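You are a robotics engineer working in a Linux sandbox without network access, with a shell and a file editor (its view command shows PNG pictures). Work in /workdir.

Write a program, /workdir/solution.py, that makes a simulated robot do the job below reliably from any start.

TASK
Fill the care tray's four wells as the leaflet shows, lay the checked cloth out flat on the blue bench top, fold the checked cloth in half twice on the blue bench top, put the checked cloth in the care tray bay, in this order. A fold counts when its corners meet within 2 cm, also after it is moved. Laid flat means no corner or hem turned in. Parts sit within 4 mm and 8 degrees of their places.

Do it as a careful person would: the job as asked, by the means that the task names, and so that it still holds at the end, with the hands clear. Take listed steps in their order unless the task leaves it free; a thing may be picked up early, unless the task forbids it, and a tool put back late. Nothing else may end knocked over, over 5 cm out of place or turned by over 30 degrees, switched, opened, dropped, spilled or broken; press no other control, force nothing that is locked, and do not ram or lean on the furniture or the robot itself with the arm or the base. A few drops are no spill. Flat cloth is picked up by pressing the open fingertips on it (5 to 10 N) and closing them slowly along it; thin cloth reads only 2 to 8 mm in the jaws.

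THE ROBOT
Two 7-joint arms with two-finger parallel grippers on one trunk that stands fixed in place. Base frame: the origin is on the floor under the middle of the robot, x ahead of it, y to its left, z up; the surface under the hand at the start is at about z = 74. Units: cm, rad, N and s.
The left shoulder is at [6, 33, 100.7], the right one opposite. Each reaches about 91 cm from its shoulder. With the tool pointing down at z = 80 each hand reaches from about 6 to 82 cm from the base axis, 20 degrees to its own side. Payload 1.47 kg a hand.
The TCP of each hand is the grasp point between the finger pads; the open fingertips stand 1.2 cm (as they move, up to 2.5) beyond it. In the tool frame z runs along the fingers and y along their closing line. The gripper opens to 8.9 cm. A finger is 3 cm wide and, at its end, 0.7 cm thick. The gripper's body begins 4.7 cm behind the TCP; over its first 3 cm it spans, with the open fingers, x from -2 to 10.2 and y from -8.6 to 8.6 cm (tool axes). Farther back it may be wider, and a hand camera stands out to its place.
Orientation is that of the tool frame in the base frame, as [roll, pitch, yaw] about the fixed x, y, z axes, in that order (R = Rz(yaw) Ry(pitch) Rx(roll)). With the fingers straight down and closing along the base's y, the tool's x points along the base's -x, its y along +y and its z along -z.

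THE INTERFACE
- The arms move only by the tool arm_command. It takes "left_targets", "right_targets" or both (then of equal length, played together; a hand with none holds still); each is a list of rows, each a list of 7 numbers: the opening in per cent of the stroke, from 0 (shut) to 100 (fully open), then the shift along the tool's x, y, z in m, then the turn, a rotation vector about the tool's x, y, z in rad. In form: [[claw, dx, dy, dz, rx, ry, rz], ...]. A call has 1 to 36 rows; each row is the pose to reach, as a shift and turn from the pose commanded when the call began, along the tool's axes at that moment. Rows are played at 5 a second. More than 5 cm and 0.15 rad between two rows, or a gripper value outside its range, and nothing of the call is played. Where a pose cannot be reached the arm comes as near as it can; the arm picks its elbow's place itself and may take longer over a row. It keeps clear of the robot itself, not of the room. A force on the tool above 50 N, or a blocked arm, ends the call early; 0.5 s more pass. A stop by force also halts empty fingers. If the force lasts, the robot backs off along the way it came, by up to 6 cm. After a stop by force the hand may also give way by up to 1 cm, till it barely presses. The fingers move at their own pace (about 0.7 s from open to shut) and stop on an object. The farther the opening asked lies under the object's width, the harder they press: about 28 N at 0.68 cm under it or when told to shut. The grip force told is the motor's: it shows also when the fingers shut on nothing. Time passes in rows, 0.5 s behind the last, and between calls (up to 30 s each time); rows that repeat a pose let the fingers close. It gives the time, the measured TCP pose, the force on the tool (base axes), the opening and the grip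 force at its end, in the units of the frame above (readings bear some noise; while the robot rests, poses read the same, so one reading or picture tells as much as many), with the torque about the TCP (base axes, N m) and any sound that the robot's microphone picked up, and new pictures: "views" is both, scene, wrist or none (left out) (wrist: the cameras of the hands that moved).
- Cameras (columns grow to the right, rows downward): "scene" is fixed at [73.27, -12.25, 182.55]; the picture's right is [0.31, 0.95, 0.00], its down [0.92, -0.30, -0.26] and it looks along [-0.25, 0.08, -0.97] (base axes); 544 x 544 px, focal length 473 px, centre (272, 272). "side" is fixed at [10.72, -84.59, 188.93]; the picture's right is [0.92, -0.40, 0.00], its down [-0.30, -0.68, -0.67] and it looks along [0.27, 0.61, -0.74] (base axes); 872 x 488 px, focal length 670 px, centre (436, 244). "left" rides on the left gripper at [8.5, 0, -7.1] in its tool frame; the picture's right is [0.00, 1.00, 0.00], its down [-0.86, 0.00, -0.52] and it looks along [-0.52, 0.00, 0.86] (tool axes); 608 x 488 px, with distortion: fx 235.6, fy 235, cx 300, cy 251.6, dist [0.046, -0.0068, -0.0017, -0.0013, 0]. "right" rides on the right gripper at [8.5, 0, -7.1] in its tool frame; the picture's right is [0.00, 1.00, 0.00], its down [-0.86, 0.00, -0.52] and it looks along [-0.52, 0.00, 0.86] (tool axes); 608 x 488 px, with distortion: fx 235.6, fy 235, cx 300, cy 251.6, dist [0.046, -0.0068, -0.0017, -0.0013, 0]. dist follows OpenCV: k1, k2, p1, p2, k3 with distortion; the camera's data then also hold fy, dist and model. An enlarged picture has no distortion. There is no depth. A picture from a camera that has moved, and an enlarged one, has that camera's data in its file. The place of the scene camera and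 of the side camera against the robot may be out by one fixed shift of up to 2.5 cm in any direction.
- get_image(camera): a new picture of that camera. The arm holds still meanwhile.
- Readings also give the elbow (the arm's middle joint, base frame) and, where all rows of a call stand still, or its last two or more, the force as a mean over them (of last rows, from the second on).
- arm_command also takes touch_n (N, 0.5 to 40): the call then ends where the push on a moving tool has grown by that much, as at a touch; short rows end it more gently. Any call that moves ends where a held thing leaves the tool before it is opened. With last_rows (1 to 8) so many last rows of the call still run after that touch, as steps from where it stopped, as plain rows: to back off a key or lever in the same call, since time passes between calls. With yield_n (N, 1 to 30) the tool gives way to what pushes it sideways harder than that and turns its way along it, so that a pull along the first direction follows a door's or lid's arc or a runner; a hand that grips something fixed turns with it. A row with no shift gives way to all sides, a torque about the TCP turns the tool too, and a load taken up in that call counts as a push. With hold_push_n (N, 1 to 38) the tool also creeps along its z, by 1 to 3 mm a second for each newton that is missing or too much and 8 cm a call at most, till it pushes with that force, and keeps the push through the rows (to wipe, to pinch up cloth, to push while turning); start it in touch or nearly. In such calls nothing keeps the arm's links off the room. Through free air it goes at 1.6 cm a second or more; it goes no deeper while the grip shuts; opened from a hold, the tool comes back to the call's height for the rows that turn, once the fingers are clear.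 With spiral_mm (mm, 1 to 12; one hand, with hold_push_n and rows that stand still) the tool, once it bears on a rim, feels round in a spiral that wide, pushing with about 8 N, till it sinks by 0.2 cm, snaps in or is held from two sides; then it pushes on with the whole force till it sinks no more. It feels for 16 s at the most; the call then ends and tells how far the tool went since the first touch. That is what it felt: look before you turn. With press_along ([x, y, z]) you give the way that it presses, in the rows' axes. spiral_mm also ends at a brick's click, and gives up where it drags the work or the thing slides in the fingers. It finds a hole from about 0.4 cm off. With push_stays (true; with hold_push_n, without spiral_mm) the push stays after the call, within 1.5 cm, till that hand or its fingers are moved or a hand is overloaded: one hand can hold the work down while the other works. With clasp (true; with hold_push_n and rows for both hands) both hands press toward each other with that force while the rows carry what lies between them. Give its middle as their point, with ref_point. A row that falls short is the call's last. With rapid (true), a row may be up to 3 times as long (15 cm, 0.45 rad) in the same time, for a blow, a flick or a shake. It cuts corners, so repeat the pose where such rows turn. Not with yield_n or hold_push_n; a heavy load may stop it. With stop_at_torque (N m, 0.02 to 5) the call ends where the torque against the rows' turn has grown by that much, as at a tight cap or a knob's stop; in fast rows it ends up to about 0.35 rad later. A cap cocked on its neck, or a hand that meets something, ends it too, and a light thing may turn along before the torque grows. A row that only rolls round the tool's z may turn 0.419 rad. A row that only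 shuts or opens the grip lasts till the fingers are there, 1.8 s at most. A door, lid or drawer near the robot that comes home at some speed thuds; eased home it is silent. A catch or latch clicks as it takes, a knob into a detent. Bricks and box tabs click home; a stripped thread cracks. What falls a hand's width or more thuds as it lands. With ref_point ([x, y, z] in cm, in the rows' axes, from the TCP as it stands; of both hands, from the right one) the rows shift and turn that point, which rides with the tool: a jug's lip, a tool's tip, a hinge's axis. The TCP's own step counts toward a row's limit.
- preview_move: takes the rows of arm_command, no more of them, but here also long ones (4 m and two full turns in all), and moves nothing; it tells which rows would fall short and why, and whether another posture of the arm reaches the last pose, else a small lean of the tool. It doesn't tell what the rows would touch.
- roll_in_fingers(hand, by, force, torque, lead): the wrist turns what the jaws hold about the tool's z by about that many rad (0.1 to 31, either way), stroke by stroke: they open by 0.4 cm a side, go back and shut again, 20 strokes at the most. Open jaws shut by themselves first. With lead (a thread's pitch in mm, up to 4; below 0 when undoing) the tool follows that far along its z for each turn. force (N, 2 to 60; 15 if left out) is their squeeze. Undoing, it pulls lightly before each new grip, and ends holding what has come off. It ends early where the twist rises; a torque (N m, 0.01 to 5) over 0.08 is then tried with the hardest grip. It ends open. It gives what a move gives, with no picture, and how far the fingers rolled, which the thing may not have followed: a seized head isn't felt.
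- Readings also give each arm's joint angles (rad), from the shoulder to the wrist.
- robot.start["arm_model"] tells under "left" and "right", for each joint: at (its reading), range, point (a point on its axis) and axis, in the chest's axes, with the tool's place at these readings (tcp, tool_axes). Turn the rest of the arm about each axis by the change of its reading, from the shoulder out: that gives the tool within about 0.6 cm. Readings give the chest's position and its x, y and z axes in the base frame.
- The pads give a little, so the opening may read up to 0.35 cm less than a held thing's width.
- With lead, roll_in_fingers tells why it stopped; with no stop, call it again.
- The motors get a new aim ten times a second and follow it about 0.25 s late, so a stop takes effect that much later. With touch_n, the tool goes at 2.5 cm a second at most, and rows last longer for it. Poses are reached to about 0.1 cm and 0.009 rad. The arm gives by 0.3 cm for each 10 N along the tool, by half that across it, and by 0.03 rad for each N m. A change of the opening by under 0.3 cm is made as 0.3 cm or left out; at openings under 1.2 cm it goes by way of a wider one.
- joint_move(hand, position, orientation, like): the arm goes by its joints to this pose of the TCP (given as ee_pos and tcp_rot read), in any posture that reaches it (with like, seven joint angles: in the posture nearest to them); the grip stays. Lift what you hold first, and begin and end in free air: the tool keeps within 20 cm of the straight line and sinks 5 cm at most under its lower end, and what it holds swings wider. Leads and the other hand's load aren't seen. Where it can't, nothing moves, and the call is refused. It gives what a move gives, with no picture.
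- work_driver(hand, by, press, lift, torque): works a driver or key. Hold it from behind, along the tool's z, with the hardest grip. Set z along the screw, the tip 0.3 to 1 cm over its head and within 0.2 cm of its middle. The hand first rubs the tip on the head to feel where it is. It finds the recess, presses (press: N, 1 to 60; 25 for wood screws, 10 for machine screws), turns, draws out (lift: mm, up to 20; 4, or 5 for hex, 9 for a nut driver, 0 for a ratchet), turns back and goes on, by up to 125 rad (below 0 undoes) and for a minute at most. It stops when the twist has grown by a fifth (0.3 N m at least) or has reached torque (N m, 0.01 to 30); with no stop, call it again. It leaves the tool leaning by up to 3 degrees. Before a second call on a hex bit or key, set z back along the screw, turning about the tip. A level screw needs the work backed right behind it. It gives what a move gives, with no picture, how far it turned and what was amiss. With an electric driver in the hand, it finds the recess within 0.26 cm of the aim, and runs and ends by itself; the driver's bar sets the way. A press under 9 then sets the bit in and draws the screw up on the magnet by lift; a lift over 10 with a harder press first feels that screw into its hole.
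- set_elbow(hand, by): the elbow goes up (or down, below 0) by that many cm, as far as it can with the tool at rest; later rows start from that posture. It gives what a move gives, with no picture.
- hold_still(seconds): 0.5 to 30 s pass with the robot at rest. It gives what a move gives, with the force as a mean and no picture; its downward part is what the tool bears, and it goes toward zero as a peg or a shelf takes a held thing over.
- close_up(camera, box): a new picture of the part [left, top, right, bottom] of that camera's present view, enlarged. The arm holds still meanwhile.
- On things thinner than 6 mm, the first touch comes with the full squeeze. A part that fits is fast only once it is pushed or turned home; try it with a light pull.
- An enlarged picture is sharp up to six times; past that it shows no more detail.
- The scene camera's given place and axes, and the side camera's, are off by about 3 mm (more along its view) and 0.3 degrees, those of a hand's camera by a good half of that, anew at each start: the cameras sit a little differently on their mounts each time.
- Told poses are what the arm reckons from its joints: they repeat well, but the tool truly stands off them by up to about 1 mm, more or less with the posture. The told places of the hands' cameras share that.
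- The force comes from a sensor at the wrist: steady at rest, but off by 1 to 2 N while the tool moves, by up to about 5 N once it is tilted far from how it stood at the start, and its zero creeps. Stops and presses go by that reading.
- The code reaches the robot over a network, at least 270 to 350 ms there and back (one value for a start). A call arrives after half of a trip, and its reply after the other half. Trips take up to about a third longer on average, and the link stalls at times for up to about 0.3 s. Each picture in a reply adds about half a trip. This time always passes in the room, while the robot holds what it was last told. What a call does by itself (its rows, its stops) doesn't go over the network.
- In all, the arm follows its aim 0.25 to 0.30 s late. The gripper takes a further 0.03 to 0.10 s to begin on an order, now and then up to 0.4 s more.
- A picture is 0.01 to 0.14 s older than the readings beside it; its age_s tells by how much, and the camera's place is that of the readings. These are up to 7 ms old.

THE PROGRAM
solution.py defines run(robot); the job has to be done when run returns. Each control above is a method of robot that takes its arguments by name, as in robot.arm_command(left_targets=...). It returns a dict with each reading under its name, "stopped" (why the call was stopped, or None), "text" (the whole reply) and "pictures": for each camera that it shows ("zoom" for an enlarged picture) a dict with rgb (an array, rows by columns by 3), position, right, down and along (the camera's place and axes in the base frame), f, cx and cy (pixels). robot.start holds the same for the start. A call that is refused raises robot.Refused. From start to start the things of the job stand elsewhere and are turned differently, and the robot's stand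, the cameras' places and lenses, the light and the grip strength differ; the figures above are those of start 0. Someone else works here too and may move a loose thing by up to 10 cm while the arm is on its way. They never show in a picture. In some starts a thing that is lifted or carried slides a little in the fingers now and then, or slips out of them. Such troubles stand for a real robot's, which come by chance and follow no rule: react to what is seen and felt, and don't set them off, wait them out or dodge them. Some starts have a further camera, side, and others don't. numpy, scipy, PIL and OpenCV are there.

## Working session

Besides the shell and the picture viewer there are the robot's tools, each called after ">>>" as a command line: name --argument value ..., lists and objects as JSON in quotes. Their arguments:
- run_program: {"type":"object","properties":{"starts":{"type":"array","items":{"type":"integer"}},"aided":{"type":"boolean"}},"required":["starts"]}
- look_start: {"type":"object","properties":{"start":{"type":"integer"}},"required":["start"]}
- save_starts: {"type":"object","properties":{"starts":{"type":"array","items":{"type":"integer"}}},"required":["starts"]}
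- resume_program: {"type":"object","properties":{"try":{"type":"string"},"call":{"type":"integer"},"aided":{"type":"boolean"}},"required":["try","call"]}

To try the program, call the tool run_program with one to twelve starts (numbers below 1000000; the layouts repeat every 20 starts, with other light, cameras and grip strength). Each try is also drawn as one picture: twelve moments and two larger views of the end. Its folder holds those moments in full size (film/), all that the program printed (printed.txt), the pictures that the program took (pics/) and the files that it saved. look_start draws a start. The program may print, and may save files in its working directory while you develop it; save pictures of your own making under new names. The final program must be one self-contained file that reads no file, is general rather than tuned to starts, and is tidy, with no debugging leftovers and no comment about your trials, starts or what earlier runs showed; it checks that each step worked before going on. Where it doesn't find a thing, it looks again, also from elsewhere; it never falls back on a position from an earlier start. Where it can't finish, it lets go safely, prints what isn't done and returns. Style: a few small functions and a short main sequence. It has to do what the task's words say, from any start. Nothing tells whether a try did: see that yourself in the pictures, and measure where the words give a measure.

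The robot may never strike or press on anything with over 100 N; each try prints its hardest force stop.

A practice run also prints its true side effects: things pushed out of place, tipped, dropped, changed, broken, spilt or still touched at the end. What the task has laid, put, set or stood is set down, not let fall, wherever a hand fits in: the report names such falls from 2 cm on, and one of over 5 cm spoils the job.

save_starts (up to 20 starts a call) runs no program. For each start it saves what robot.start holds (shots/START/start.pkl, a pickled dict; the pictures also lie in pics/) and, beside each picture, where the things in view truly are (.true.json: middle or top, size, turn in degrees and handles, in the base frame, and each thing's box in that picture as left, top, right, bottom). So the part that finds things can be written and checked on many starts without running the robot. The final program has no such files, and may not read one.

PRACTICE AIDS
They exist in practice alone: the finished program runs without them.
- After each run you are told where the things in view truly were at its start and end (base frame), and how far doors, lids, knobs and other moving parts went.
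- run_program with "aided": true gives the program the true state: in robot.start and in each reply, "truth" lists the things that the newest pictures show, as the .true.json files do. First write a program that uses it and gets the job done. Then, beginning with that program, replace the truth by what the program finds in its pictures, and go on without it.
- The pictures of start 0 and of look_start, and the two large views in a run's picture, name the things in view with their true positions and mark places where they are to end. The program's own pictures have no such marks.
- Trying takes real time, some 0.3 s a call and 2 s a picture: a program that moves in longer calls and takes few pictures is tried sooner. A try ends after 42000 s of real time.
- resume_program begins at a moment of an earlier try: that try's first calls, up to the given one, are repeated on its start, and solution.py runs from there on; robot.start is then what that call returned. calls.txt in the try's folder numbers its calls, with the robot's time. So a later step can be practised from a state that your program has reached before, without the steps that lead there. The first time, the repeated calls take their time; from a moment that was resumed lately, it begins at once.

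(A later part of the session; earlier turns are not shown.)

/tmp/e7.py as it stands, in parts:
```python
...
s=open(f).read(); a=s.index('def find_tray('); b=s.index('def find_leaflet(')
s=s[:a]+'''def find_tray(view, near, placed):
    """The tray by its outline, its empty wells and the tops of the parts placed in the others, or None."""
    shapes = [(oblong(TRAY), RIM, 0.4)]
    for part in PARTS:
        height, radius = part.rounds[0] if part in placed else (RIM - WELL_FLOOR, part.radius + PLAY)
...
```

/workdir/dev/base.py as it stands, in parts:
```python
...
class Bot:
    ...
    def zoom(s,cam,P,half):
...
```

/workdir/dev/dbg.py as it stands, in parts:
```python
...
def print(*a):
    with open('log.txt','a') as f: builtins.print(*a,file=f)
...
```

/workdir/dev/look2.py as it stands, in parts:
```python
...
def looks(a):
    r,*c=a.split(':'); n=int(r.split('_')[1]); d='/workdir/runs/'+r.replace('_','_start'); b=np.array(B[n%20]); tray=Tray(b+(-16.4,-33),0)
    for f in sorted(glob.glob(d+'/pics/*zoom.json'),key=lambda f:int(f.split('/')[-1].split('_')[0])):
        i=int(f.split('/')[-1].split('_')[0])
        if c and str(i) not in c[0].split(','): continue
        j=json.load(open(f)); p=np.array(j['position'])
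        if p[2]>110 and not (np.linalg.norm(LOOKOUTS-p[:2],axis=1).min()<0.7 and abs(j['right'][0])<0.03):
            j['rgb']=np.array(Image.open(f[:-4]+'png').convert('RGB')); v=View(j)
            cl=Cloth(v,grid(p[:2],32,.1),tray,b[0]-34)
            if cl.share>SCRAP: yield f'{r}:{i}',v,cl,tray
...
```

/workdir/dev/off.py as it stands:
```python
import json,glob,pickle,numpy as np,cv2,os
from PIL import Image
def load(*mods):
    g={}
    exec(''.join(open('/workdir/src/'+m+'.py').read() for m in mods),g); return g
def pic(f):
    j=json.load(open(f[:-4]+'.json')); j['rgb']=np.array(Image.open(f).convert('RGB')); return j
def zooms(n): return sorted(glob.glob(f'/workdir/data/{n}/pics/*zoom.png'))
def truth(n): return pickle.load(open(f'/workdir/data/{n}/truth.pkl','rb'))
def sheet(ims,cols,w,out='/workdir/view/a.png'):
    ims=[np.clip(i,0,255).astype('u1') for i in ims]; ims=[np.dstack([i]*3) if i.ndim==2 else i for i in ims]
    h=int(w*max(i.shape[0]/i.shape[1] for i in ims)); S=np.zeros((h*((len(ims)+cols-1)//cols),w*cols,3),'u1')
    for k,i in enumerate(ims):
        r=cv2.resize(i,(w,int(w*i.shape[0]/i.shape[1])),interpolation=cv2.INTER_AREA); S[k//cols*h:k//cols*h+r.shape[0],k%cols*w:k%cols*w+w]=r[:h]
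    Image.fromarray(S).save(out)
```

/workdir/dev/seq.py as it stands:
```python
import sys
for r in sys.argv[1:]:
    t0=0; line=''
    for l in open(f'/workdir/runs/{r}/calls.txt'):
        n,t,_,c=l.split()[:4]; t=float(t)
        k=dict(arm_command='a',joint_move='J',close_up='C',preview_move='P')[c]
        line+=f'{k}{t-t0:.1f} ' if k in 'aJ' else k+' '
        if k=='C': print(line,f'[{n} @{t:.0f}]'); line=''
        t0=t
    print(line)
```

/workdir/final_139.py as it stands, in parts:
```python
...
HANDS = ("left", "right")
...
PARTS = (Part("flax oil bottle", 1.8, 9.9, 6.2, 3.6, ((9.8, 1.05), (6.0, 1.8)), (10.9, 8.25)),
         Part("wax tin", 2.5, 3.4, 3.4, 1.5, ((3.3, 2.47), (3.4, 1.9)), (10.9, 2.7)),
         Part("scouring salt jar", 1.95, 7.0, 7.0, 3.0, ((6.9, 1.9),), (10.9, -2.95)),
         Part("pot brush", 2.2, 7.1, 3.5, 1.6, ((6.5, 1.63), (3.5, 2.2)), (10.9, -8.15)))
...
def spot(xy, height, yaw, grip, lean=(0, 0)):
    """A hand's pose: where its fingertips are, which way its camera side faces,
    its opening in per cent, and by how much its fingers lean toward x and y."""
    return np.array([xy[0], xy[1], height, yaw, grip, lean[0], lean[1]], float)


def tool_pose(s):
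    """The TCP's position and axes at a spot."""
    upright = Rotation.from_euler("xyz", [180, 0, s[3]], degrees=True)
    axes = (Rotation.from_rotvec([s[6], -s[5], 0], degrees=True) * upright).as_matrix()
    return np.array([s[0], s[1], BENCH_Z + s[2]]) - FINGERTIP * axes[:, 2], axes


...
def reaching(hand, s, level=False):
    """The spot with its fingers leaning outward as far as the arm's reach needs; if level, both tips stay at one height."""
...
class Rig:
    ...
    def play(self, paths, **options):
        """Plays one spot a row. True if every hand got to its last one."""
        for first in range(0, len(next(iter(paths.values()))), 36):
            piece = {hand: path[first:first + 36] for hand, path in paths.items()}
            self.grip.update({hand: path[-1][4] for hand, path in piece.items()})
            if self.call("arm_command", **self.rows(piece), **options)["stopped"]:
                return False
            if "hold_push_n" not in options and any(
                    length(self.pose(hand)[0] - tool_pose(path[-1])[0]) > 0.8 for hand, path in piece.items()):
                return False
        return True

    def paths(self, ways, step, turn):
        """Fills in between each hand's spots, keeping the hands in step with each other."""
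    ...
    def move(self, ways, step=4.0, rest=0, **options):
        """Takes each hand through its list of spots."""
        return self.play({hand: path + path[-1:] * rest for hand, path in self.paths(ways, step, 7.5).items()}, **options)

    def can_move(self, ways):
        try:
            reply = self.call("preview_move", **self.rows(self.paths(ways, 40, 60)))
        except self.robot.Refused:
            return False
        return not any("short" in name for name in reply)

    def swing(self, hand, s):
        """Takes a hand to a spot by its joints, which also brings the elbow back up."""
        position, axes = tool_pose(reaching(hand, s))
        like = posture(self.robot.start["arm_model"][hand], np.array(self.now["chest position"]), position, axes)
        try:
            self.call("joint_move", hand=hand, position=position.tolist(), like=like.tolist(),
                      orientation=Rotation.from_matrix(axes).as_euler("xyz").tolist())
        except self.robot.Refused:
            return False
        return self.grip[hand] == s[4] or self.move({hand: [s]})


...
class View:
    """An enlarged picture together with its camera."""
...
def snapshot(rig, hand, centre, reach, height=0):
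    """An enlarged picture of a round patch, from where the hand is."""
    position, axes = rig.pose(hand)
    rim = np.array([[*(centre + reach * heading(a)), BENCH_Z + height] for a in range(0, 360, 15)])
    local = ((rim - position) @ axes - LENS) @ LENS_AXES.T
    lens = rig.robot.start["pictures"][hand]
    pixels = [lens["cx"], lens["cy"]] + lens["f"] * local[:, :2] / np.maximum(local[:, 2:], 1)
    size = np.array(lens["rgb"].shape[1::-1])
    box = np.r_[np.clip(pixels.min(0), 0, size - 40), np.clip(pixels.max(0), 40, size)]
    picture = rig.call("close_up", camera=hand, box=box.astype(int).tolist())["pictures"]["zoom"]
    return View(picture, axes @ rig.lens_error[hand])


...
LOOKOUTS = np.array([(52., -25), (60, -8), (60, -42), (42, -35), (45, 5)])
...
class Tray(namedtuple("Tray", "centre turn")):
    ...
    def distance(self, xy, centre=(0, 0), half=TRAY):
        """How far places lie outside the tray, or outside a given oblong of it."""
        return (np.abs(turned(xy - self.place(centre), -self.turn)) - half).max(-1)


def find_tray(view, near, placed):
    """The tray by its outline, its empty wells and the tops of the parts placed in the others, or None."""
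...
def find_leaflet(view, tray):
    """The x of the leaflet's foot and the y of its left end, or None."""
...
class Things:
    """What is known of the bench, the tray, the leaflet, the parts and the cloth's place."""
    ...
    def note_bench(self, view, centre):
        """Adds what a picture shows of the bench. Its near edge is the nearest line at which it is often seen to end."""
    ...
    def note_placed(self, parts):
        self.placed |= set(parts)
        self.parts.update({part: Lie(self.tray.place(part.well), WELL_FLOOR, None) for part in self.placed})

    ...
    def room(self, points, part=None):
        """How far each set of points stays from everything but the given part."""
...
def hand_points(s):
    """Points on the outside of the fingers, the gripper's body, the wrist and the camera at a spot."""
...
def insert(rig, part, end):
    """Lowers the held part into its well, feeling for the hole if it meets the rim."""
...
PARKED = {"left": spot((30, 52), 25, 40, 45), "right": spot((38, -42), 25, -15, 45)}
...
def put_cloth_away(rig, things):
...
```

```bash
cd /workdir; python3 dev/look2.py 6 260 139_192:237,254,279,302,321,387,408,428,449,470,491,511,532,553,572,591,616,634; ls dev; cat dev/t_cloth.py | head -40
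```

```text
237 27; 254 26; 279 22; 302 39; 321 81; 387 54; 408 47; 428 40; 449 43; 470 45; 491 43; 511 37; 532 42; 553 40; 572 36; 591 91; 616 47; 634 77; base.py
c1.py
dbg.py
e1.py
e10.py
e11.py
e12.py
e13.py
e2.py
e3.py
e4.py
e5.py
e6.py
e7.py
e8.py
e9.py
ed.py
f1.py
f2.py
g1.py
gaps.py
hist.py
kin.py
lg.sh
lib2.py
lib3.py
lib4.py
look1.py
look2.py
look3.py
looks.py
names.py
off.py
ortho.py
pairs.py
r.py
rect.py
rel.py
seq.py
t_all.py
t_bay.py
t_bench.py
t_brush.py
t_ch.py
t_clear.py
t_cloth.py
t_f1.py
t_f2.py
t_f3.py
t_f4.py
t_face.py
t_find.py
t_fl.py
t_h.py
t_hist.py
t_lie.py
t_mask.py
t_mend.py
t_mid.py
t_org.py
t_p2.py
t_par.py
t_pin.py
t_plan.py
t_pre.py
t_prof.py
t_rel.py
t_rounds.py
t_sv.py
t_sv2.py
t_sv3.py
t_sv4.py
t_tip.py
t_tray.py
t_tuck.py
t_up.py
t_up2.py
t_up3.py
t_up4.py
t_up5.py
t_up6.py
t_z.py
t_z2.py
v.py
x1.py
x10.py
x11.py
x12.py
x13.py
x14.py
x15.py
x16.py
x17.py
x18.py
x19.py
x2.py
x20.py
x21.py
x22.py
x23.py
x24.py
x25.py
x26.py
x27.py
x28.py
x29.py
x3.py
x30.py
x31.py
x32.py
x33.py
x34.py
x35.py
x4.py
x40.py
x41.py
x42.py
x43.py
x44.py
x45.py
x46.py
x47.py
x48.py
x49.py
x5.py
x50.py
x6.py
x7.py
x8.py
x9.py
xb.sh
xf.py
xh.py
import sys; sys.path.insert(0,'/workdir/dev')
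from off import *
g=load('m0_head','m1_motion','m2_view','m3_find','m5_cloth'); globals().update(g)
def draw(v,c,r,tag,true=None,tray=((0,-200),0)):
    P=grid(c,r,0.1); cl=Cloth(v,P,Tray(np.array(tray[0]),tray[1]),tray[0][0]-17.7)
    im=(255*(v.colours(P,0.2)/255)**0.7)[::-1,::-1].astype('u1').copy()
    px=lambda p:(int((c[1]+r-p[1])*10),int((c[0]+r-p[0])*10))
    cv2.putText(im,tag+' %d%%'%(cl.share*100),(3,16),0,.6,(255,255,0),2)
    if cl.share<=SCRAP: return im
    cv2.polylines(im,[np.array([px(p) for p in cl.outline])],True,(0,255,0),1)
    for k in true if true is not None else []: cv2.circle(im,px(k),6,(255,0,255),2)
    for i,a in cl.tips():
        hs=cl.corner(i); h=hs[0]; col=(255,255,0) if h.sure>0.5 else (0,0,0)
        cv2.putText(im,'%.1f%s%s'%(h.sure,'-+'[int(h.kind>0)],'-+'[int(h.side>0)]),(px(h.xy)[0]-20,px(h.xy)[1]-6),0,.55,col,2)
        if h.sure>0.5:
            for way,hh in zip((1,-1),hs):
                e,run=cl.hem_end(i,way,hh.kind)
                if e: cv2.line(im,px(hh.xy+.5*hh.inward),px(e.xy+.5*e.inward),(0,255,255),2)
    return im
def centre_of(v):
    d=v.axes.T@np.r_[(np.array(v.rgb.shape[1::-1])/2-v.middle)/v.focus,1]; return v.eye[:2]+d[:2]*v.eye[2]/-d[2]
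if __name__=='__main__':
    ims=[]
    for f in '005_start0/pics/027 006_start0/pics/049 008_start0/pics/088 009_start0/pics/114 017_start0/pics/108 017_start0/pics/151 017_start0/pics/192 018_start0/pics/110 018_start0/pics/117 025_start0/pics/138'.split():
        v=View(pic(f'/workdir/runs/{f}_zoom.png')); ims.append(draw(v,centre_of(v),26,f[:3]))
    for n in (0,2,3,4,5,6,11,14,16,19):
        T=truth(n); v=View(pic(zooms(n)[1])); ims.append(draw(v,np.array(T['checked cloth']['centre'][:2]),20,str(n),T['checked cloth']['own_corners']))
    sheet(ims,5,370)
```

View /workdir/view/a.png

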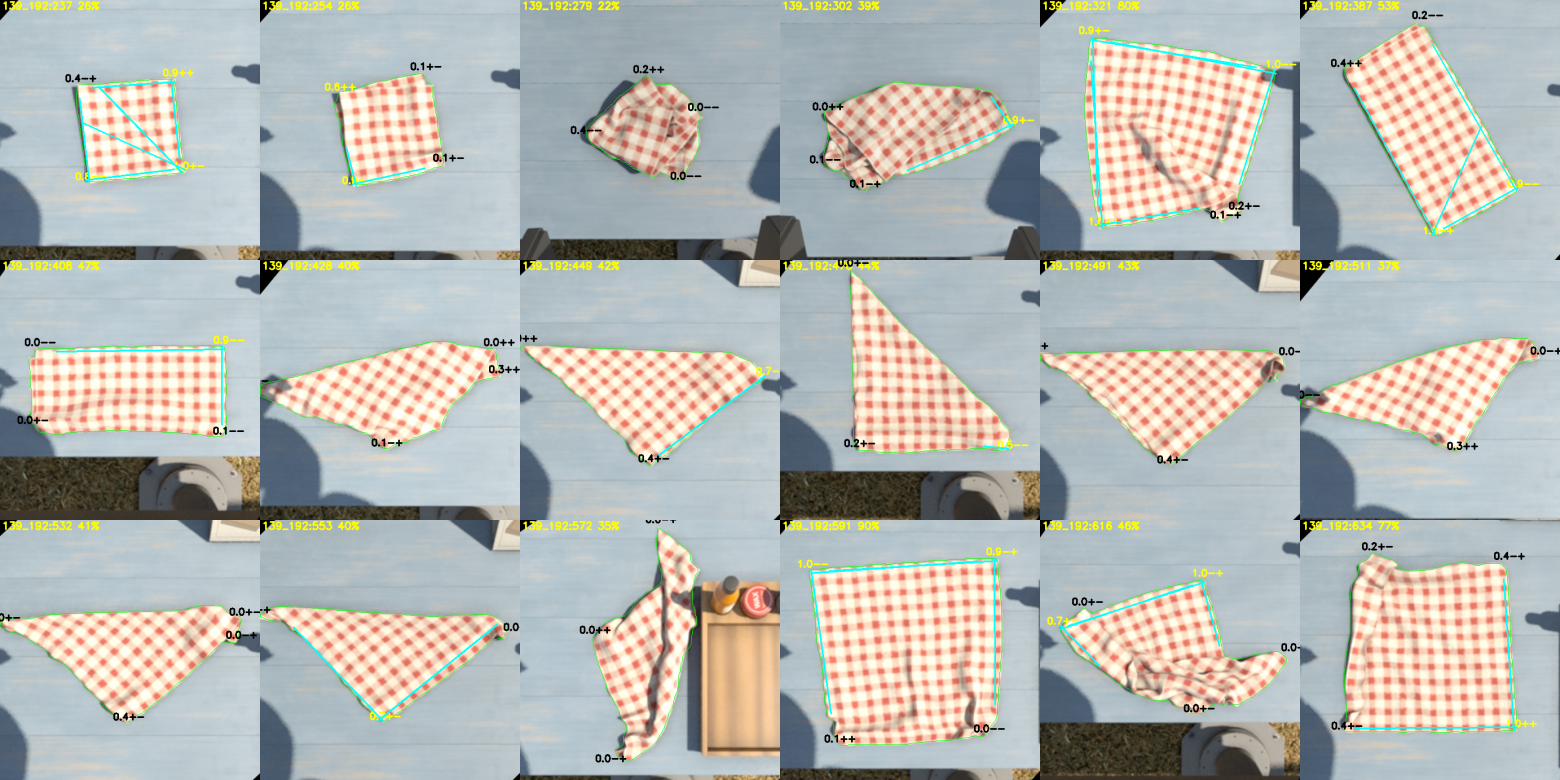

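```bash
cd /workdir; cat > dev/replay.py <<'E'
import sys,json,glob,numpy as np
from PIL import Image
sys.path.insert(0,'/workdir')
import final_139 as S
from final_139 import *
run_,first=sys.argv[1],int(sys.argv[2]); LOST=eval(sys.argv[3]) if len(sys.argv)>3 else {}
d='/workdir/runs/'+run_
calls=[None]+[(l.split()[3],float(l.split()[1])) for l in open(d+'/calls.txt')]
zs=sorted(glob.glob(d+'/pics/*zoom.json'),key=lambda f:int(f.split('/')[-1].split('_')[0]))
Z=dict(zip([i for i,c in enumerate(calls) if c and c[0]=='close_up'],zs))
def view(i):
    j=json.load(open(Z[i])); j['rgb']=np.array(Image.open(Z[i][:-4]+'png').convert('RGB')); return View(j)
n=[first]
def step(kind):
    n[0]+=1
    if calls[n[0]][0]!=kind:
        print('MISMATCH at',n[0],'want',kind,'was',calls[n[0]][0]); sys.exit()
    return calls[n[0]][1]-calls[n[0]-1][1]
def who():
    f=sys._getframe(2); out=[]
    while f and len(out)<2:
        if f.f_code.co_name not in('move','play','<genexpr>','follow'): out.append('%s:%d'%(f.f_code.co_name,f.f_lineno))
        f=f.f_back
    return ' '.join(out)
class Fake(Rig):
    def __init__(s): s.s={'left':PARKED['left'].copy(),'right':spot((57,-20),18.5,-90,80)}; s.grip={h:s.s[h][4] for h in HANDS}; s.lost=set()
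    def at(s,h): r=s.s[h].copy(); r[4]=s.grip[h]; return r
    def pose(s,h): return tool_pose(s.s[h])
    def opening(s,h): return s.grip[h]*.0888 if s.grip[h] else 0 if h in s.lost else .6
    def play(s,paths,**o):
        for f in range(0,len(next(iter(paths.values()))),36):
            p={h:q[f:f+36] for h,q in paths.items()}; dt=step('arm_command'); k=len(next(iter(p.values())))
            body=min(hand_points(q)[18:,2].min() for v in p.values() for q in v); room=min(T.room(hand_points(q)) for v in p.values() for q in v)
            tip=min(hand_points(q)[:18,2].min() for v in p.values() for q in v)
            full={h:p.get(h,[s.s[h]]*k) for h in HANDS}; gap=min(spatial.distance.cdist(hand_points(a),hand_points(b)).min() for a,b in zip(*full.values()))
            extra=dt-.2*k
            if extra<0.35 or body<3 or room<1 or gap<2 or tip<0 or 'v' in sys.argv[4:]:
                print(n[0],who(),'rows',k,'extra %.1f body %.1f tip %.1f room %.1f gap %.1f'%(extra,body,tip,room,gap),{h[0]:np.round(q[-1]).astype(int).tolist() for h,q in p.items()},'EARLY'*(extra<.35))
            for h,q in p.items():
                s.s[h]=np.array(q[-1]); s.grip[h]=q[-1][4]
                if s.grip[h]: s.lost.discard(h)
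            if n[0] in LOST:
                s.lost|={h for h in HANDS if h[0] in LOST[n[0]]}
                if 'x' in LOST[n[0]]: return False
        return True
    def can_move(s,w): step('preview_move'); return calls[n[0]+1][0]=='arm_command'
    def swing(s,h,q): step('joint_move'); s.s[h]=reaching(h,q); return s.grip[h]==q[4] or s.move({h:[q]})
def snap(*a): step('close_up'); return view(n[0])
S.snapshot=snap
T=Things(); v=view(4); T.tray=find_tray(v,LOOKOUTS[0],set()); T.leaflet=find_leaflet(v,T.tray); T.note_bench(v,LOOKOUTS[0]); T.note_placed(PARTS); print(T.tray,T.leaflet)
put_cloth_away(Fake(),T); print('end',n[0])
E
time timeout 500 python3 dev/replay.py 139_start192 68 "{203:'l'}"
```

```text
Tray(centre=array([ 46.73333333, -23.1       ]), turn=0) (np.float64(76.33333333333334), np.float64(2.400000000000002))
100 pinch_up:1171 relay:1225 rows 36 extra -5.7 body 7.7 tip 0.7 room 21.6 gap 6.3 {'r': [41, 22, 1, -21, 0, 0, 0], 'l': [49, 43, 1, 69, 0, 0, 0]} EARLY
102 relay:1229 lift:1450 rows 24 extra -0.9 body 10.2 tip 3.2 room 16.3 gap 13.5 {'r': [72, 6, 36, -90, 0, 29, 17], 'l': [72, 29, 36, 90, 0, 15, -1]} EARLY
103 relay:1231 lift:1450 rows 13 extra -0.7 body 37.3 tip 35.4 room 16.3 gap 18.6 {'r': [72, 1, 36, -90, 0, 25, 13], 'l': [72, 34, 36, 90, 0, 14, 0]} EARLY
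105 relay:1235 lift:1450 rows 28 extra -4.2 body 7.6 tip 0.6 room 4.8 gap 23.5 {'r': [35, 1, 0, -90, 0, 0, 0], 'l': [35, 34, 0, 90, 0, 0, 0]} EARLY
MISMATCH at 108 want arm_command was joint_move
real	0m10.627s
user	0m9.603s
sys	0m1.498s
```

```bash
cd /workdir; python3 - <<'E'
f='dev/replay.py'; s=open(f).read()
s=s.replace("s.s[h]=np.array(q[-1]); s.grip[h]=q[-1][4]","y=np.unwrap([s.s[h][3]]+[a[3] for a in q],period=360)[-1]; s.s[h]=np.array(q[-1]); s.s[h][3]=y; s.grip[h]=q[-1][4]")
open(f,'w').write(s)
E
time timeout 500 python3 dev/replay.py 139_start192 68 "{203:'l'}"
```

```text
Tray(centre=array([ 46.73333333, -23.1       ]), turn=0) (np.float64(76.33333333333334), np.float64(2.400000000000002))
MISMATCH at 156 want preview_move was arm_command
real	0m17.569s
user	0m17.176s
sys	0m1.545s
```

```bash
cd /workdir; sed -i "s/return calls\[n\[0\]+1\]\[0\]=='arm_command'/return n[0] not in LOST/" dev/replay.py
time timeout 500 python3 dev/replay.py 139_start192 68 "{203:'l'}"
```

```text
Tray(centre=array([ 46.73333333, -23.1       ]), turn=0) (np.float64(76.33333333333334), np.float64(2.400000000000002))
383 relay:1231 lift:1450 rows 13 extra -0.2 body 43.2 tip 36.2 room 31.7 gap 18.3 {'l': [25, 39, 36, 90, 0, 0, 0], 'r': [25, 2, 36, -90, 0, 0, 0]} EARLY
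462 relay:1231 lift:1450 rows 13 extra -0.7 body 43.2 tip 36.2 room 31.9 gap 17.0 {'l': [25, 39, 36, 90, 0, 0, 0], 'r': [25, 2, 36, -90, 0, 0, 0]} EARLY
482 relay:1231 lift:1450 rows 12 extra -0.3 body 43.2 tip 36.2 room 31.6 gap 19.3 {'l': [25, 39, 36, 90, 0, 0, 0], 'r': [25, 1, 36, -90, 0, 0, 0]} EARLY
504 relay:1235 lift:1450 rows 28 extra -3.9 body 7.6 tip 0.6 room 4.8 gap 18.3 {'l': [35, 29, 0, 90, 0, 0, 0], 'r': [35, 0, 0, -90, 0, 0, 0]} EARLY
MISMATCH at 507 want arm_command was joint_move
real	0m46.206s
user	0m47.934s
sys	0m1.616s
```

```bash
cd /workdir; time timeout 500 python3 dev/replay.py 139_start192 68 "{203:'l',501:'l',502:'x'}" v > view/rep.txt; awk '$1>=495 && $1<=510' view/rep.txt; grep -E "EARLY|MISM|end" view/rep.txt | grep -v mend:; awk '{for(i=1;i<NF;i++){if(($i=="body"&&$(i+1)<4)||($i=="room"&&$(i+1)<1.5)||($i=="gap"&&$(i+1)<3)||($i=="tip"&&$(i+1)<0))print}}' view/rep.txt | uniq
```

```text
496 relay:1223 lift:1450 rows 14 extra 0.8 body 23.2 tip 16.2 room 9.9 gap 17.8 {'l': [48, 24, 16, 138, 45, 0, 0], 'r': [63, 0, 16, 41, 45, 0, 0]} 
497 pinch_up:1167 relay:1225 rows 4 extra 1.7 body 10.7 tip 3.7 room 6.7 gap 13.6 {'l': [49, 22, 4, 138, 45, 0, 0], 'r': [61, 2, 4, 41, 45, 0, 0]} 
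498 pinch_up:1169 relay:1225 rows 6 extra 1.1 body 7.7 tip 0.7 room 5.6 gap 13.6 {'l': [49, 22, 0, 138, 45, 0, 0], 'r': [61, 2, 0, 41, 45, 0, 0]} 
499 pinch_up:1170 relay:1225 rows 13 extra 2.7 body 7.7 tip 0.7 room 5.6 gap 13.6 {'l': [49, 22, 0, 138, 0, 0, 0], 'r': [61, 2, 0, 401, 0, 0, 0]} 
500 pinch_up:1171 relay:1225 rows 3 extra 0.9 body 8.0 tip 1.0 room 7.0 gap 13.6 {'l': [49, 22, 1, 138, 0, 0, 0], 'r': [61, 2, 1, 41, 0, 0, 0]} 
501 relay:1229 lift:1450 rows 29 extra 1.2 body 10.2 tip 3.2 room 7.8 gap 13.1 {'l': [72, 26, 36, 90, 0, 15, -2], 'r': [72, 3, 36, -90, 0, 26, 14]} 
502 put_down:1210 relay:1239 rows 30 extra -4.0 body 7.6 tip 0.6 room 4.8 gap 18.3 {'l': [35, 29, 0, 90, 0, 0, 0], 'r': [35, 0, 0, -90, 0, 0, 0]} EARLY
503 put_down:1210 relay:1239 rows 4 extra 5.1 body 7.6 tip 0.6 room 4.8 gap 18.3 {'l': [35, 29, 0, 90, 0, 0, 0], 'r': [35, 0, 0, -90, 0, 0, 0]} 
504 let_go:1202 put_down:1213 rows 2 extra 1.3 body 7.6 tip 0.6 room 4.8 gap 18.3 {'l': [35, 29, 0, 90, 45, 0, 0], 'r': [35, 0, 0, -90, 45, 0, 0]} 
505 let_go:1203 put_down:1213 rows 4 extra 1.1 body 9.6 tip 2.6 room 6.8 gap 18.3 {'l': [35, 29, 8, 90, 45, 0, 0], 'r': [35, 0, 8, -90, 45, 0, 0]} 
506 rise:539 park:1010 rows 3 extra 0.9 body 18.8 tip 11.8 room 35.1 gap 18.3 {'l': [35, 29, 18, 90, 45, 0, 0]} 
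508 rise:539 look_at_cloth:1020 rows 3 extra 0.9 body 18.8 tip 11.8 room 10.3 gap 40.8 {'r': [35, 0, 18, -90, 45, 0, 0]} 
510 swing:47 look_at_cloth:1022 rows 1 extra 0.9 body 40.1 tip 34.4 room 23.1 gap 32.5 {'r': [41, 6, 35, 48, 100, 21, 23]} 
383 relay:1231 lift:1450 rows 13 extra -0.2 body 43.2 tip 36.2 room 31.7 gap 18.3 {'l': [25, 39, 36, 90, 0, 0, 0], 'r': [25, 2, 36, -90, 0, 0, 0]} EARLY
462 relay:1231 lift:1450 rows 13 extra -0.7 body 43.2 tip 36.2 room 31.9 gap 17.0 {'l': [25, 39, 36, 90, 0, 0, 0], 'r': [25, 2, 36, -90, 0, 0, 0]} EARLY
482 relay:1231 lift:1450 rows 12 extra -0.3 body 43.2 tip 36.2 room 31.6 gap 19.3 {'l': [25, 39, 36, 90, 0, 0, 0], 'r': [25, 1, 36, -90, 0, 0, 0]} EARLY
502 put_down:1210 relay:1239 rows 30 extra -4.0 body 7.6 tip 0.6 room 4.8 gap 18.3 {'l': [35, 29, 0, 90, 0, 0, 0], 'r': [35, 0, 0, -90, 0, 0, 0]} EARLY
521 relay:1231 lift:1450 rows 13 extra -0.7 body 39.6 tip 35.4 room 16.3 gap 5.9 {'r': [72, 0, 36, 90, 0, 25, 13], 'l': [72, 28, 36, 90, 0, 15, -1]} EARLY
end 710
516 pinch_up:1167 relay:1225 rows 4 extra 0.9 body 10.7 tip 3.7 room 6.8 gap 2.3 {'r': [35, 0, 4, 18, 45, 0, 0], 'l': [52, 5, 4, 18, 45, 0, 0]} 
517 pinch_up:1169 relay:1225 rows 6 extra 1.9 body 7.7 tip 0.7 room 4.9 gap 2.3 {'r': [35, 0, 0, 18, 45, 0, 0], 'l': [52, 5, 0, 18, 45, 0, 0]} 
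518 pinch_up:1170 relay:1225 rows 13 extra 6.5 body 7.7 tip 0.7 room 4.9 gap 2.3 {'r': [35, 0, 0, 378, 0, 0, 0], 'l': [52, 5, 0, 18, 0, 0, 0]} 
519 pinch_up:1171 relay:1225 rows 3 extra 0.9 body 8.0 tip 1.0 room 6.6 gap 2.3 {'r': [35, 0, 1, 18, 0, 0, 0], 'l': [52, 5, 1, 18, 0, 0, 0]} 
520 relay:1229 lift:1450 rows 25 extra 1.0 body 10.2 tip 3.2 room 7.4 gap 1.7 {'r': [72, 5, 36, 90, 0, 29, 16], 'l': [72, 23, 36, 90, 0, 16, -2]} 
705 let_go:1202 tow:1550 rows 2 extra 1.3 body 6.8 tip 1.4 room 1.0 gap 76.5 {'r': [43, -30, 2, -1, 30, 0, 20]} 
real	1m8.157s
user	1m11.038s
sys	0m2.006s
```

```bash
cd /workdir; cat runs/*/log.txt | grep STOP | sed -E 's/.*t=[0-9.]+ //; s/[0-9]+(\.[0-9]+)?/N/g' | sort | uniq -c | sort -rn | head; grep -H STOP runs/*/log.txt | grep -i -E "force|block" | cut -c1-190 | tail -20; grep -h -A3 -B0 "STOP" runs/1[0-3]*/log.txt | grep -B1 -A2 " hang " | cut -c1-170 | tail -60
```

```text
    695 stopped in row N (right hand): the force on the tool changed by as much as was asked; the 
    139 stopped in row N (left hand): the force on the tool changed by as much as was asked; the c
     39 stopped in row N (right hand): the held thing left the tool; the commanded pose is now the
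     20 stopped in row N (left hand): the force on the tool changed by as much as was asked; the 
     16 stopped in row N (right hand): it sank and bears again, or is held from two sides; the com
     15 stopped in row N (right hand): the force on the tool changed by as much as was asked; the
     15 stopped in row N (left hand): the arm was blocked; the commanded pose is now the measured
     13 stopped in row N (right hand): the held thing left the tool; the commanded pose is now th
      5 stopped in row N (left hand): the held thing left the tool; the commanded pose is now the
      4 stopped in row N (left hand): the held thing left the tool; the commanded pose is now the 
runs/126_start210/log.txt:   STOP call 32 t=75.2 stopped in row 6 (right hand): the force on the tool changed by as much as was asked; the 
runs/126_start210/log.txt:   STOP call 47 t=104.0 stopped in row 6 (right hand): the force on the tool changed by as much as was asked; the 
runs/126_start210/log.txt:   STOP call 62 t=133.4 stopped in row 6 (right hand): the force on the tool changed by as much as was asked; the 
runs/126_start210/log.txt:   STOP call 102 t=228.5 stopped in row 9 (right hand): the force on the tool changed by as much as was asked; the 
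runs/126_start211/log.txt:   STOP call 17 t=48.5 stopped in row 6 (right hand): the force on the tool changed by as much as was asked; the 
runs/126_start211/log.txt:   STOP call 32 t=75.7 stopped in row 6 (right hand): the force on the tool changed by as much as was asked; the 
runs/126_start211/log.txt:   STOP call 47 t=100.1 stopped in row 6 (right hand): the force on the tool changed by as much as was asked; the 
runs/126_start211/log.txt:   STOP call 62 t=127.4 stopped in row 6 (right hand): the force on the tool changed by as much as was asked; the 
runs/126_start211/log.txt:   STOP call 107 t=234.3 stopped in row 5 (right hand): the force on the tool changed by as much as was asked; the 
runs/126_start211/log.txt:   STOP call 125 t=282.1 stopped in row 2 (left hand): the force on the tool changed by as much as was asked; the c
runs/126_start211/log.txt:   STOP call 173 t=416.2 stopped in row 10 (left hand): the arm was blocked; the commanded pose is now the measured
runs/126_start211/log.txt:   STOP call 291 t=701.9 stopped in row 10 (left hand): the arm was blocked; the commanded pose is now the measured
runs/126_start211/log.txt:   STOP call 424 t=1024.7 stopped in row 10 (left hand): the arm was blocked; the commanded pose is now the measured
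runs/126_start211/log.txt:   STOP call 509 t=1237.9 stopped in row 10 (left hand): the arm was blocked; the commanded pose is now the measured
runs/126_start214/log.txt:   STOP call 17 t=47.9 stopped in row 6 (right hand): the force on the tool changed by as much as was asked; the 
runs/126_start214/log.txt:   STOP call 32 t=79.8 stopped in row 6 (right hand): the force on the tool changed by as much as was asked; the 
runs/126_start214/log.txt:   STOP call 47 t=104.2 stopped in row 6 (right hand): the force on the tool changed by as much as was asked; the 
runs/126_start214/log.txt:   STOP call 62 t=134.0 stopped in row 6 (right hand): the force on the tool changed by as much as was asked; the 
runs/126_start214/log.txt:   STOP call 107 t=239.3 stopped in row 10 (left hand): the force on the tool changed by as much as was asked; the 
runs/132_start206/log.txt:   STOP call 16 t=455.9 stopped in row 17 (left hand): the force on the tool changed by as much as was asked; the 
--
   STOP call 483 t=1287.9 stopped in row 9 (left hand): the force on the tool changed by as much as was asked; the c
   hang t 1289.7 corners [[76.8, 21.9, 91.8], [75.8, -9.5, 90.2], [77.9, -12.3, 94.6], [79.5, 9.3, 102.1]] open 0.14 top 107.9
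    right [77.3, -10.9, 31.9, -90.1, 0.0, 23.9, 6.7] F [-0.3, -0.4, -0.4] open 0.24 ff 20.5 q [0.4, 0.7, -0.2, 1.0, 0.1, 1.1, 1.8]
    left [77.4, 19.0, 32.0, 89.8, 0.0, 21.9, -4.1] F [-0.3, -0.5, 0.4] open 0.19 ff 8.7 q [-0.1, 0.7, 0.6, 1.0, -0.4, 1.2, 1.9]
--
   STOP call 519 t=1380.0 stopped in row 6 (left hand): the force on the tool changed by as much as was asked; the c
   hang t 1381.9 corners [[80.4, 24.3, 93.5], [75.6, -7.3, 87.1], [79.0, -13.2, 96.0], [78.1, 10.9, 100.8]] open 0.13 top 108.0
    right [77.5, -11.0, 31.9, -90.4, 0.0, 23.7, 6.7] F [-0.3, -0.5, -0.1] open 0.29 ff 9.6 q [0.2, 0.7, 0.2, 0.9, -0.1, 1.1, 1.9]
    left [77.5, 18.6, 31.9, 90.0, 0.0, 21.1, -4.2] F [-0.7, -0.8, 0.3] open 0.36 ff 3.6 q [-0.2, 0.8, 0.8, 0.9, -0.6, 1.3, 2.0]
--
   STOP call 100 t=228.9 stopped in row 8 (right hand): the force on the tool changed by as much as was asked; the 
   hang t 231.0 corners [[22.9, 30.8, 101.1], [24.5, 11.1, 83.6], [24.0, -12.6, 105.8], [26.1, 11.9, 90.1]] open 0.1 top 108.2
    left [24.6, 26.3, 31.9, 89.9, 0.0, 0.0, -0.1] F [-0.1, -1.3, -0.3] open 0.24 ff 27.6 q [-0.4, -1.1, 0.3, 2.4, 0.3, 1.8, 1.4]
    right [24.6, -8.2, 32.0, -90.3, 0.0, 0.3, 0.2] F [-0.4, 1.2, -0.1] open 0.29 ff 27.1 q [0.9, -0.6, 0.0, 2.2, 0.0, 1.5, 2.5]
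--
   STOP call 289 t=728.2 stopped in row 6 (right hand): the force on the tool changed by as much as was asked; the 
   hang t 730.2 corners [[71.6, 32.0, 89.2], [71.6, 19.7, 83.4], [71.4, -2.6, 106.5], [70.8, 13.9, 92.5]] open 0.15 top 108.6
    right [71.6, -1.9, 32.0, -90.0, 0.0, 19.3, 8.6] F [-0.4, 0.1, 0.0] open 0.19 ff 27.0 q [0.3, 0.6, 0.2, 1.0, -0.2, 1.2, 2.1]
    left [71.5, 19.9, 32.0, 90.0, 0.0, 10.9, -2.2] F [0.1, 0.1, -0.4] open 0.29 ff 27.3 q [-0.3, 0.7, 0.9, 1.0, -0.6, 1.5, 2.0]
--
   STOP call 309 t=781.6 stopped in row 4 (left hand): the force on the tool changed by as much as was asked; the c
   hang t 783.5 corners [[23.8, 23.3, 77.0], [26.0, 23.8, 105.2], [25.4, -8.2, 106.4], [21.2, -4.2, 79.7]] open 0.14 top 107.4
    left [24.7, 21.2, 32.0, 90.0, 0.0, -0.1, 0.1] F [0.2, 0.0, -0.1] open 0.24 ff 26.6 q [-0.3, -1.0, 0.4, 2.4, 0.4, 1.8, 1.6]
    right [24.5, -2.8, 32.0, 89.8, 0.0, -0.1, -0.3] F [-0.4, -0.2, 0.3] open 0.24 ff 27.0 q [1.0, -0.4, 0.1, 2.1, 0.0, 1.5, -0.6]
--
   STOP call 99 t=230.4 stopped in row 10 (left hand): the force on the tool changed by as much as was asked; the 
   hang t 232.2 corners [[26.9, -5.3, 101.8], [26.9, 24.9, 102.3], [25.5, 21.1, 83.5], [26.2, -9.0, 87.8]] open 0.15 top 107.9
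    left [24.5, 21.9, 32.1, 90.0, 0.0, -0.1, 0.1] F [-0.2, -0.1, 0.3] open 0.28 ff 20.6 q [-0.3, -1.0, 0.4, 2.4, 0.4, 1.8, 1.6]
    right [24.7, -4.1, 31.9, -90.2, 0.0, 0.4, -0.0] F [0.3, 0.0, 0.2] open 0.52 ff 3.4 q [0.8, -0.5, 0.1, 2.1, 0.1, 1.5, 2.5]
--
   STOP call 117 t=280.4 stopped in row 6 (left hand): the force on the tool changed by as much as was asked; the c
   hang t 282.3 corners [[24.4, -5.5, 98.5], [23.5, 26.5, 104.2], [28.3, 22.5, 82.9], [25.3, -9.0, 84.9]] open 0.13 top 108.4
    left [24.5, 22.9, 32.0, 90.3, 0.0, -0.1, 0.1] F [-0.3, -0.3, 0.2] open 0.28 ff 20.0 q [-0.2, -1.0, 0.4, 2.4, 0.3, 1.7, 1.6]
    right [24.5, -5.1, 31.9, -90.1, 0.0, -0.1, 0.1] F [0.5, 0.2, 0.3] open 0.24 ff 19.9 q [0.9, -0.5, 0.1, 2.2, 0.0, 1.5, 2.5]
--
   STOP call 102 t=228.5 stopped in row 9 (right hand): the force on the tool changed by as much as was asked; the 
   hang t 231.1 corners [[76.8, -3.0, 95.5], [77.3, 21.4, 110.6], [78.4, 16.2, 80.7], [76.4, -14.3, 90.1]] open 0.13 top 110.6
    right [77.5, -11.1, 31.8, -90.3, 0.0, 23.7, 6.7] F [-0.4, 0.9, -1.0] open 0.21 ff 27.3 q [0.3, 0.7, -0.0, 0.9, 0.0, 1.1, 1.9]
    left [77.4, 19.1, 32.0, 90.0, 0.0, 21.6, -3.9] F [-0.1, -1.2, -0.2] open 0.32 ff 8.3 q [-0.0, 0.6, 0.4, 1.0, -0.3, 1.2, 1.9]
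--
   STOP call 107 t=234.3 stopped in row 5 (right hand): the force on the tool changed by as much as was asked; the 
   hang t 236.2 corners [[24.5, 1.6, 100.7], [26.0, 17.1, 97.7], [21.6, 16.0, 74.3], [27.7, -8.2, 91.4]] open 0.12 top 107.9
    left [21.6, 18.6, 32.1, 89.8, 0.0, 0.4, 0.3] F [0.3, -0.6, -0.1] open 0.23 ff 24.0 q [-0.2, -1.1, 0.4, 2.4, 0.4, 1.8, 1.7]
    right [21.5, -1.0, 31.9, -89.7, 0.0, 0.1, -0.4] F [0.1, 0.2, -0.2] open 0.31 ff 23.8 q [1.1, -0.4, 0.0, 2.1, 0.0, 1.5, 2.7]
--
   STOP call 125 t=282.1 stopped in row 2 (left hand): the force on the tool changed by as much as was asked; the c
   hang t 283.9 corners [[77.5, -1.2, 77.1], [70.2, 25.2, 77.7], [71.6, 25.8, 104.1], [68.4, -1.1, 100.3]] open 0.12 top 107.7
    left [71.5, 23.9, 31.9, 90.2, 0.0, 10.1, -1.2] F [0.2, -0.5, 0.2] open 0.23 ff 24.5 q [-2.5, -0.8, 2.0, 1.0, 0.7, 1.6, 1.4]
    right [71.5, 2.7, 31.9, -90.3, 0.0, 22.0, 11.6] F [0.0, -0.4, -0.4] open 0.23 ff 23.8 q [0.5, 0.6, -0.0, 1.0, -0.0, 1.1, 2.1]
--
   STOP call 107 t=239.3 stopped in row 10 (left hand): the force on the tool changed by as much as was asked; the 
   hang t 241.1 corners [[24.5, 18.6, 107.3], [25.9, 17.9, 78.0], [26.8, -11.9, 77.7], [25.4, -8.6, 104.6]] open 0.1 top 107.7
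    left [24.5, 15.9, 32.0, 90.1, 0.0, -0.2, -0.0] F [-0.1, -0.2, -0.6] open 0.28 ff 27.6 q [-0.2, -1.0, 0.5, 2.3, 0.4, 1.7, 1.8]
    right [24.5, -8.0, 32.0, -89.9, 0.0, -0.1, -0.1] F [0.4, -0.1, -0.3] open 0.24 ff 27.8 q [0.9, -0.6, 0.0, 2.2, 0.0, 1.5, 2.5]
--
   STOP call 228 t=569.9 stopped in row 4 (right hand): the held thing left the tool; the commanded pose is now the
   hang t 571.8 corners [[74.8, 15.7, 81.0], [73.4, 5.5, 74.1], [67.4, 21.2, 78.5], [70.3, 15.1, 104.7]] open 0.16 top 107.7
    right [71.5, -2.8, 32.0, -90.1, 0.0, 18.2, 8.6] F [0.0, 0.1, -0.1] open 0.0 ff 20.1 q [0.3, 0.6, 0.2, 1.0, -0.1, 1.2, 2.1]
    left [71.5, 14.2, 32.0, 89.9, 0.0, 12.5, -3.8] F [-0.4, -0.1, -0.6] open 0.24 ff 27.4 q [-0.0, 0.6, 0.5, 1.0, -0.3, 1.4, 2.0]
```

```bash
cd /workdir; grep -H "blocked" runs/*/log.txt | cut -c1-120; grep -B5 -A3 "blocked" runs/126_start211/log.txt | cut -c1-220 | head -50; cat runs/*/log.txt | grep STOP | grep -v -E "changed by as much|held thing|blocked|sank" | cut -c1-160 | tail
```

```text
runs/045_start51/log.txt:   STOP call 234 t=581.2 stopped in row 10 (left hand): the arm was blocked; the commanded pose
runs/054_start77/log.txt:   STOP call 195 t=463.8 stopped in row 10 (left hand): the arm was blocked; the commanded pose
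runs/054_start78/log.txt:   STOP call 195 t=466.4 stopped in row 10 (left hand): the arm was blocked; the commanded pose
runs/054_start78/log.txt:   STOP call 218 t=516.1 stopped in row 10 (left hand): the arm was blocked; the commanded pose
runs/064_start91/log.txt:   STOP call 135 t=330.8 stopped in row 10 (left hand): the arm was blocked; the commanded pose
runs/064_start91/log.txt:   STOP call 309 t=811.5 stopped in row 10 (left hand): the arm was blocked; the commanded pose
runs/064_start91/log.txt:   STOP call 465 t=1190.2 stopped in row 10 (left hand): the arm was blocked; the commanded pos
runs/084_start100/log.txt:   STOP call 369 t=902.4 stopped in row 10 (left hand): the arm was blocked; the commanded pos
runs/084_start101/log.txt:   STOP call 698 t=1732.0 stopped in row 10 (left hand): the arm was blocked; the commanded po
runs/096_start111/log.txt:   STOP call 136 t=306.6 stopped in row 10 (left hand): the arm was blocked; the commanded pos
runs/126_start160/log.txt:   STOP call 132 t=314.9 stopped in row 10 (left hand): the arm was blocked; the commanded pos
runs/126_start211/log.txt:   STOP call 173 t=416.2 stopped in row 10 (left hand): the arm was blocked; the commanded pos
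runs/126_start211/log.txt:   STOP call 291 t=701.9 stopped in row 10 (left hand): the arm was blocked; the commanded pos
runs/126_start211/log.txt:   STOP call 424 t=1024.7 stopped in row 10 (left hand): the arm was blocked; the commanded po
runs/126_start211/log.txt:   STOP call 509 t=1237.9 stopped in row 10 (left hand): the arm was blocked; the commanded po
   hang t 380.7 corners [[19.9, -6.9, 77.3], [22.3, -7.8, 103.1], [22.5, 24.8, 104.6], [22.6, 21.9, 78.3]] open 0.07 top 107.6
    left [21.4, 23.1, 32.0, -89.9, 0.0, 0.1, 0.0] F [0.2, -3.7, 0.6] open 0.23 ff 23.9 q [0.4, -1.0, 0.1, 2.4, 0.1, 1.7, -1.1]
    right [21.5, -5.2, 32.0, -90.0, 0.0, 0.4, -0.1] F [0.1, 3.3, -0.2] open 0.23 ff 24.3 q [0.9, -0.6, 0.1, 2.2, 0.1, 1.5, 2.6]
HEM 0
LOOK call 170 t 403.6 area 94.5 true 0.94 [[30.3, -8.6, 74.1], [58.2, -7.0, 74.1], [62.5, 24.4, 74.1], [32.2, 22.9, 74.1]] sides [33.1 30.3 33.6 33.1] gaps [0.4 0.6 1.  1.7] mism 30.3 46.1 blunt [-0.8 -0.6  0.1  1.5] eve
   STOP call 173 t=416.2 stopped in row 10 (left hand): the arm was blocked; the commanded pose is now the measured
   wipe left [29.6, 17.8, 2.6, 87.5, 0.0, 4.7, -4.5] F [0.3, -0.8, 0.4] open 0.0 ff 19.6 q [-0.3, -0.6, 1.1, 2.9, 1.0, 0.6, 1.4]
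   wipe right [25.8, -7.4, 0.1, -89.7, 0.0, 0.1, 0.3] F [0.3, 0.2, 1.1] open 0.0 ff 19.5 q [0.4, -0.0, 0.5, 2.8, 0.0, 0.4, 2.4]
WIPE 6
--
   hang t 668.4 corners [[20.3, 20.4, 104.3], [29.4, -11.3, 104.2], [29.3, -12.0, 77.2], [20.3, 18.1, 78.8]] open 0.08 top 107.6
    left [21.4, 18.6, 32.0, -75.1, 0.0, 0.0, 0.2] F [0.2, -0.6, 0.6] open 0.23 ff 24.2 q [0.3, -1.0, 0.2, 2.4, 0.2, 1.7, -0.8]
    right [29.1, -10.1, 32.0, 105.0, 0.0, -0.1, 0.1] F [0.1, 0.0, 0.0] open 0.29 ff 23.8 q [1.0, -0.5, -0.2, 2.2, -0.1, 1.5, -1.0]
FLIP 15
LOOK call 288 t 689.8 area 88.9 true 0.89 [[54.8, 29.6, 75.2], [64.7, -1.8, 74.3], [39.4, -9.5, 74.2], [32.3, 22.1, 75.3]] sides [28.9 33.6 30.2 33.5] gaps [1.1 0.4 0.6 0.7] mism 26.4 42.0 blunt [ 0.6 -0.7 -0.5 -0.2] eve
   STOP call 291 t=701.9 stopped in row 10 (left hand): the arm was blocked; the commanded pose is now the measured
   wipe left [29.4, 15.3, 2.2, 102.5, 0.0, 3.3, -4.1] F [0.4, -0.6, 0.9] open 0.0 ff 19.0 q [-0.4, -0.5, 1.2, 2.9, 1.0, 0.6, 1.7]
   wipe right [34.5, -9.9, 0.1, -74.9, 0.0, 0.4, 0.4] F [0.4, 0.3, 1.2] open 0.0 ff 19.7 q [0.5, 0.1, 0.2, 2.6, -0.0, 0.4, 2.0]
WIPE 6
--
   hang t 990.6 corners [[22.4, 25.0, 104.6], [24.3, -5.8, 104.6], [20.4, -7.3, 77.3], [20.3, 25.1, 77.4]] open 0.09 top 107.6
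    right [21.6, -2.7, 32.0, 90.0, 0.0, 0.1, 0.2] F [0.1, 0.3, -0.2] open 0.23 ff 24.0 q [0.9, -0.5, 0.2, 2.1, 0.1, 1.5, -0.6]
    left [21.5, 20.5, 32.0, 90.2, 0.0, 0.3, 0.0] F [0.6, -0.6, 0.6] open 0.23 ff 24.4 q [-0.2, -1.1, 0.4, 2.4, 0.4, 1.8, 1.6]
HEM 0
LOOK call 421 t 1012.1 area 94.7 true 0.96 [[62.8, 24.6, 74.1], [63.2, -6.1, 75.2], [30.2, -7.6, 74.1], [30.2, 25.0, 74.8]] sides [31.2 33.2 32.  33.2] gaps [0.4 0.4 0.6 0.4] mism 32.6 45.8 blunt [-0.7 -0.7  0.3  0.1] ev
   STOP call 424 t=1024.7 stopped in row 10 (left hand): the arm was blocked; the commanded pose is now the measured
   wipe left [29.4, 18.1, 2.7, 87.7, 0.0, 4.6, -4.9] F [0.7, -0.8, 0.6] open 0.0 ff 19.5 q [-0.3, -0.6, 1.1, 3.0, 1.0, 0.6, 1.4]
   wipe right [25.8, -6.8, 0.1, -89.1, 0.0, 0.5, 0.7] F [0.3, 0.3, 0.7] open 0.0 ff 19.0 q [0.4, -0.0, 0.5, 2.8, 0.0, 0.4, 2.5]
WIPE 6
--
   hang t 1204.1 corners [[22.9, 25.3, 104.5], [24.3, -6.1, 105.7], [20.6, -7.5, 77.4], [20.8, 24.2, 77.5]] open 0.1 top 107.7
    right [21.5, -2.7, 32.0, 90.1, 0.0, -0.1, 0.1] F [0.0, 0.0, -0.2] open 0.23 ff 23.7 q [0.8, -0.5, 0.2, 2.1, 0.1, 1.5, -0.6]
    left [21.5, 20.6, 32.0, 90.0, 0.0, 0.1, -0.2] F [0.8, -0.5, 1.0] open 0.23 ff 23.5 q [-0.2, -1.1, 0.4, 2.4, 0.4, 1.8, 1.6]
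HEM 0
LOOK call 506 t 1224.7 area 94.0 true 0.95 [[62.7, 25.0, 74.1], [62.7, -6.4, 74.8], [30.2, -7.6, 74.1], [30.5, 25.1, 74.8]] sides [31.8 33.1 31.2 33. ] gaps [0.3 0.4 0.6 0. ] mism 32.5 46.0 blunt [-0.8 -0.8  0.5 -0.7] ev
   STOP call 509 t=1237.9 stopped in row 10 (left hand): the arm was blocked; the commanded pose is now the measured
   wipe left [29.5, 18.5, 2.5, 86.9, 0.0, 4.6, -4.3] F [0.9, -0.7, 0.9] open 0.0 ff 19.5 q [-0.3, -0.6, 1.1, 3.0, 1.0, 0.6, 1.4]
   wipe right [25.6, -6.7, 0.1, -89.7, 0.0, 0.1, 0.0] F [0.2, 0.2, 1.3] open 0.0 ff 19.6 q [0.4, -0.0, 0.6, 2.8, 0.0, 0.4, 2.5]
WIPE 6
   STOP call 14 t=41.9 stopped in row 13 (right hand): the force on the tool passed its limit at 50 N (the readin
   STOP call 119 t=250.6 stopped in row 26 (right hand): the force on the tool passed its limit at 55 N (the readin
   STOP call 152 t=344.9 stopped in row 2 (right hand): the force on the tool passed its limit at 50 N (the reading
   STOP call 120 t=266.1 stopped in row 28 (right hand): the force on the tool passed its limit at 65 N (the readin
```

```bash
cd /workdir; python3 dev/seq.py 139_start221 | awk '/a1.1 a2|a1.[0-9] a1.[0-9] a2.[0-9] a[0-9.]+ a1.[0-9] a2/' | head -20; python3 dev/look2.py 5 300 139_221:228,252,669,686,901,923,1062,1079,1469,1490
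```

```text
P a4.7 a1.8 a1.1 a2.3 a5.1 a1.5 a2.6 a3.1 a1.5 a7.5 a4.0 a3.3 a1.3 a1.5 a1.9 a1.2 J3.5 a1.3 J2.7 a1.1 C  [211 @506]
P a4.7 a1.8 a1.1 a2.1 a9.5 a1.5 a3.2 a1.3 a1.5 a2.1 a1.3 J3.3 a1.1 J2.8 a1.6 C  [1008 @2533]
P a4.9 a1.9 a1.3 a2.3 a4.3 a1.5 a2.7 a11.5 a4.7 a2.7 a4.3 a2.5 a2.7 a1.5 J6.1 a1.3 a1.5 J4.2 a1.6 C  [1412 @3634]
228 53; 252 32; 669 52; 686 49; 901 52; 923 34; 1062 52; 1079 49; 1469 52; 1490 27; 
```

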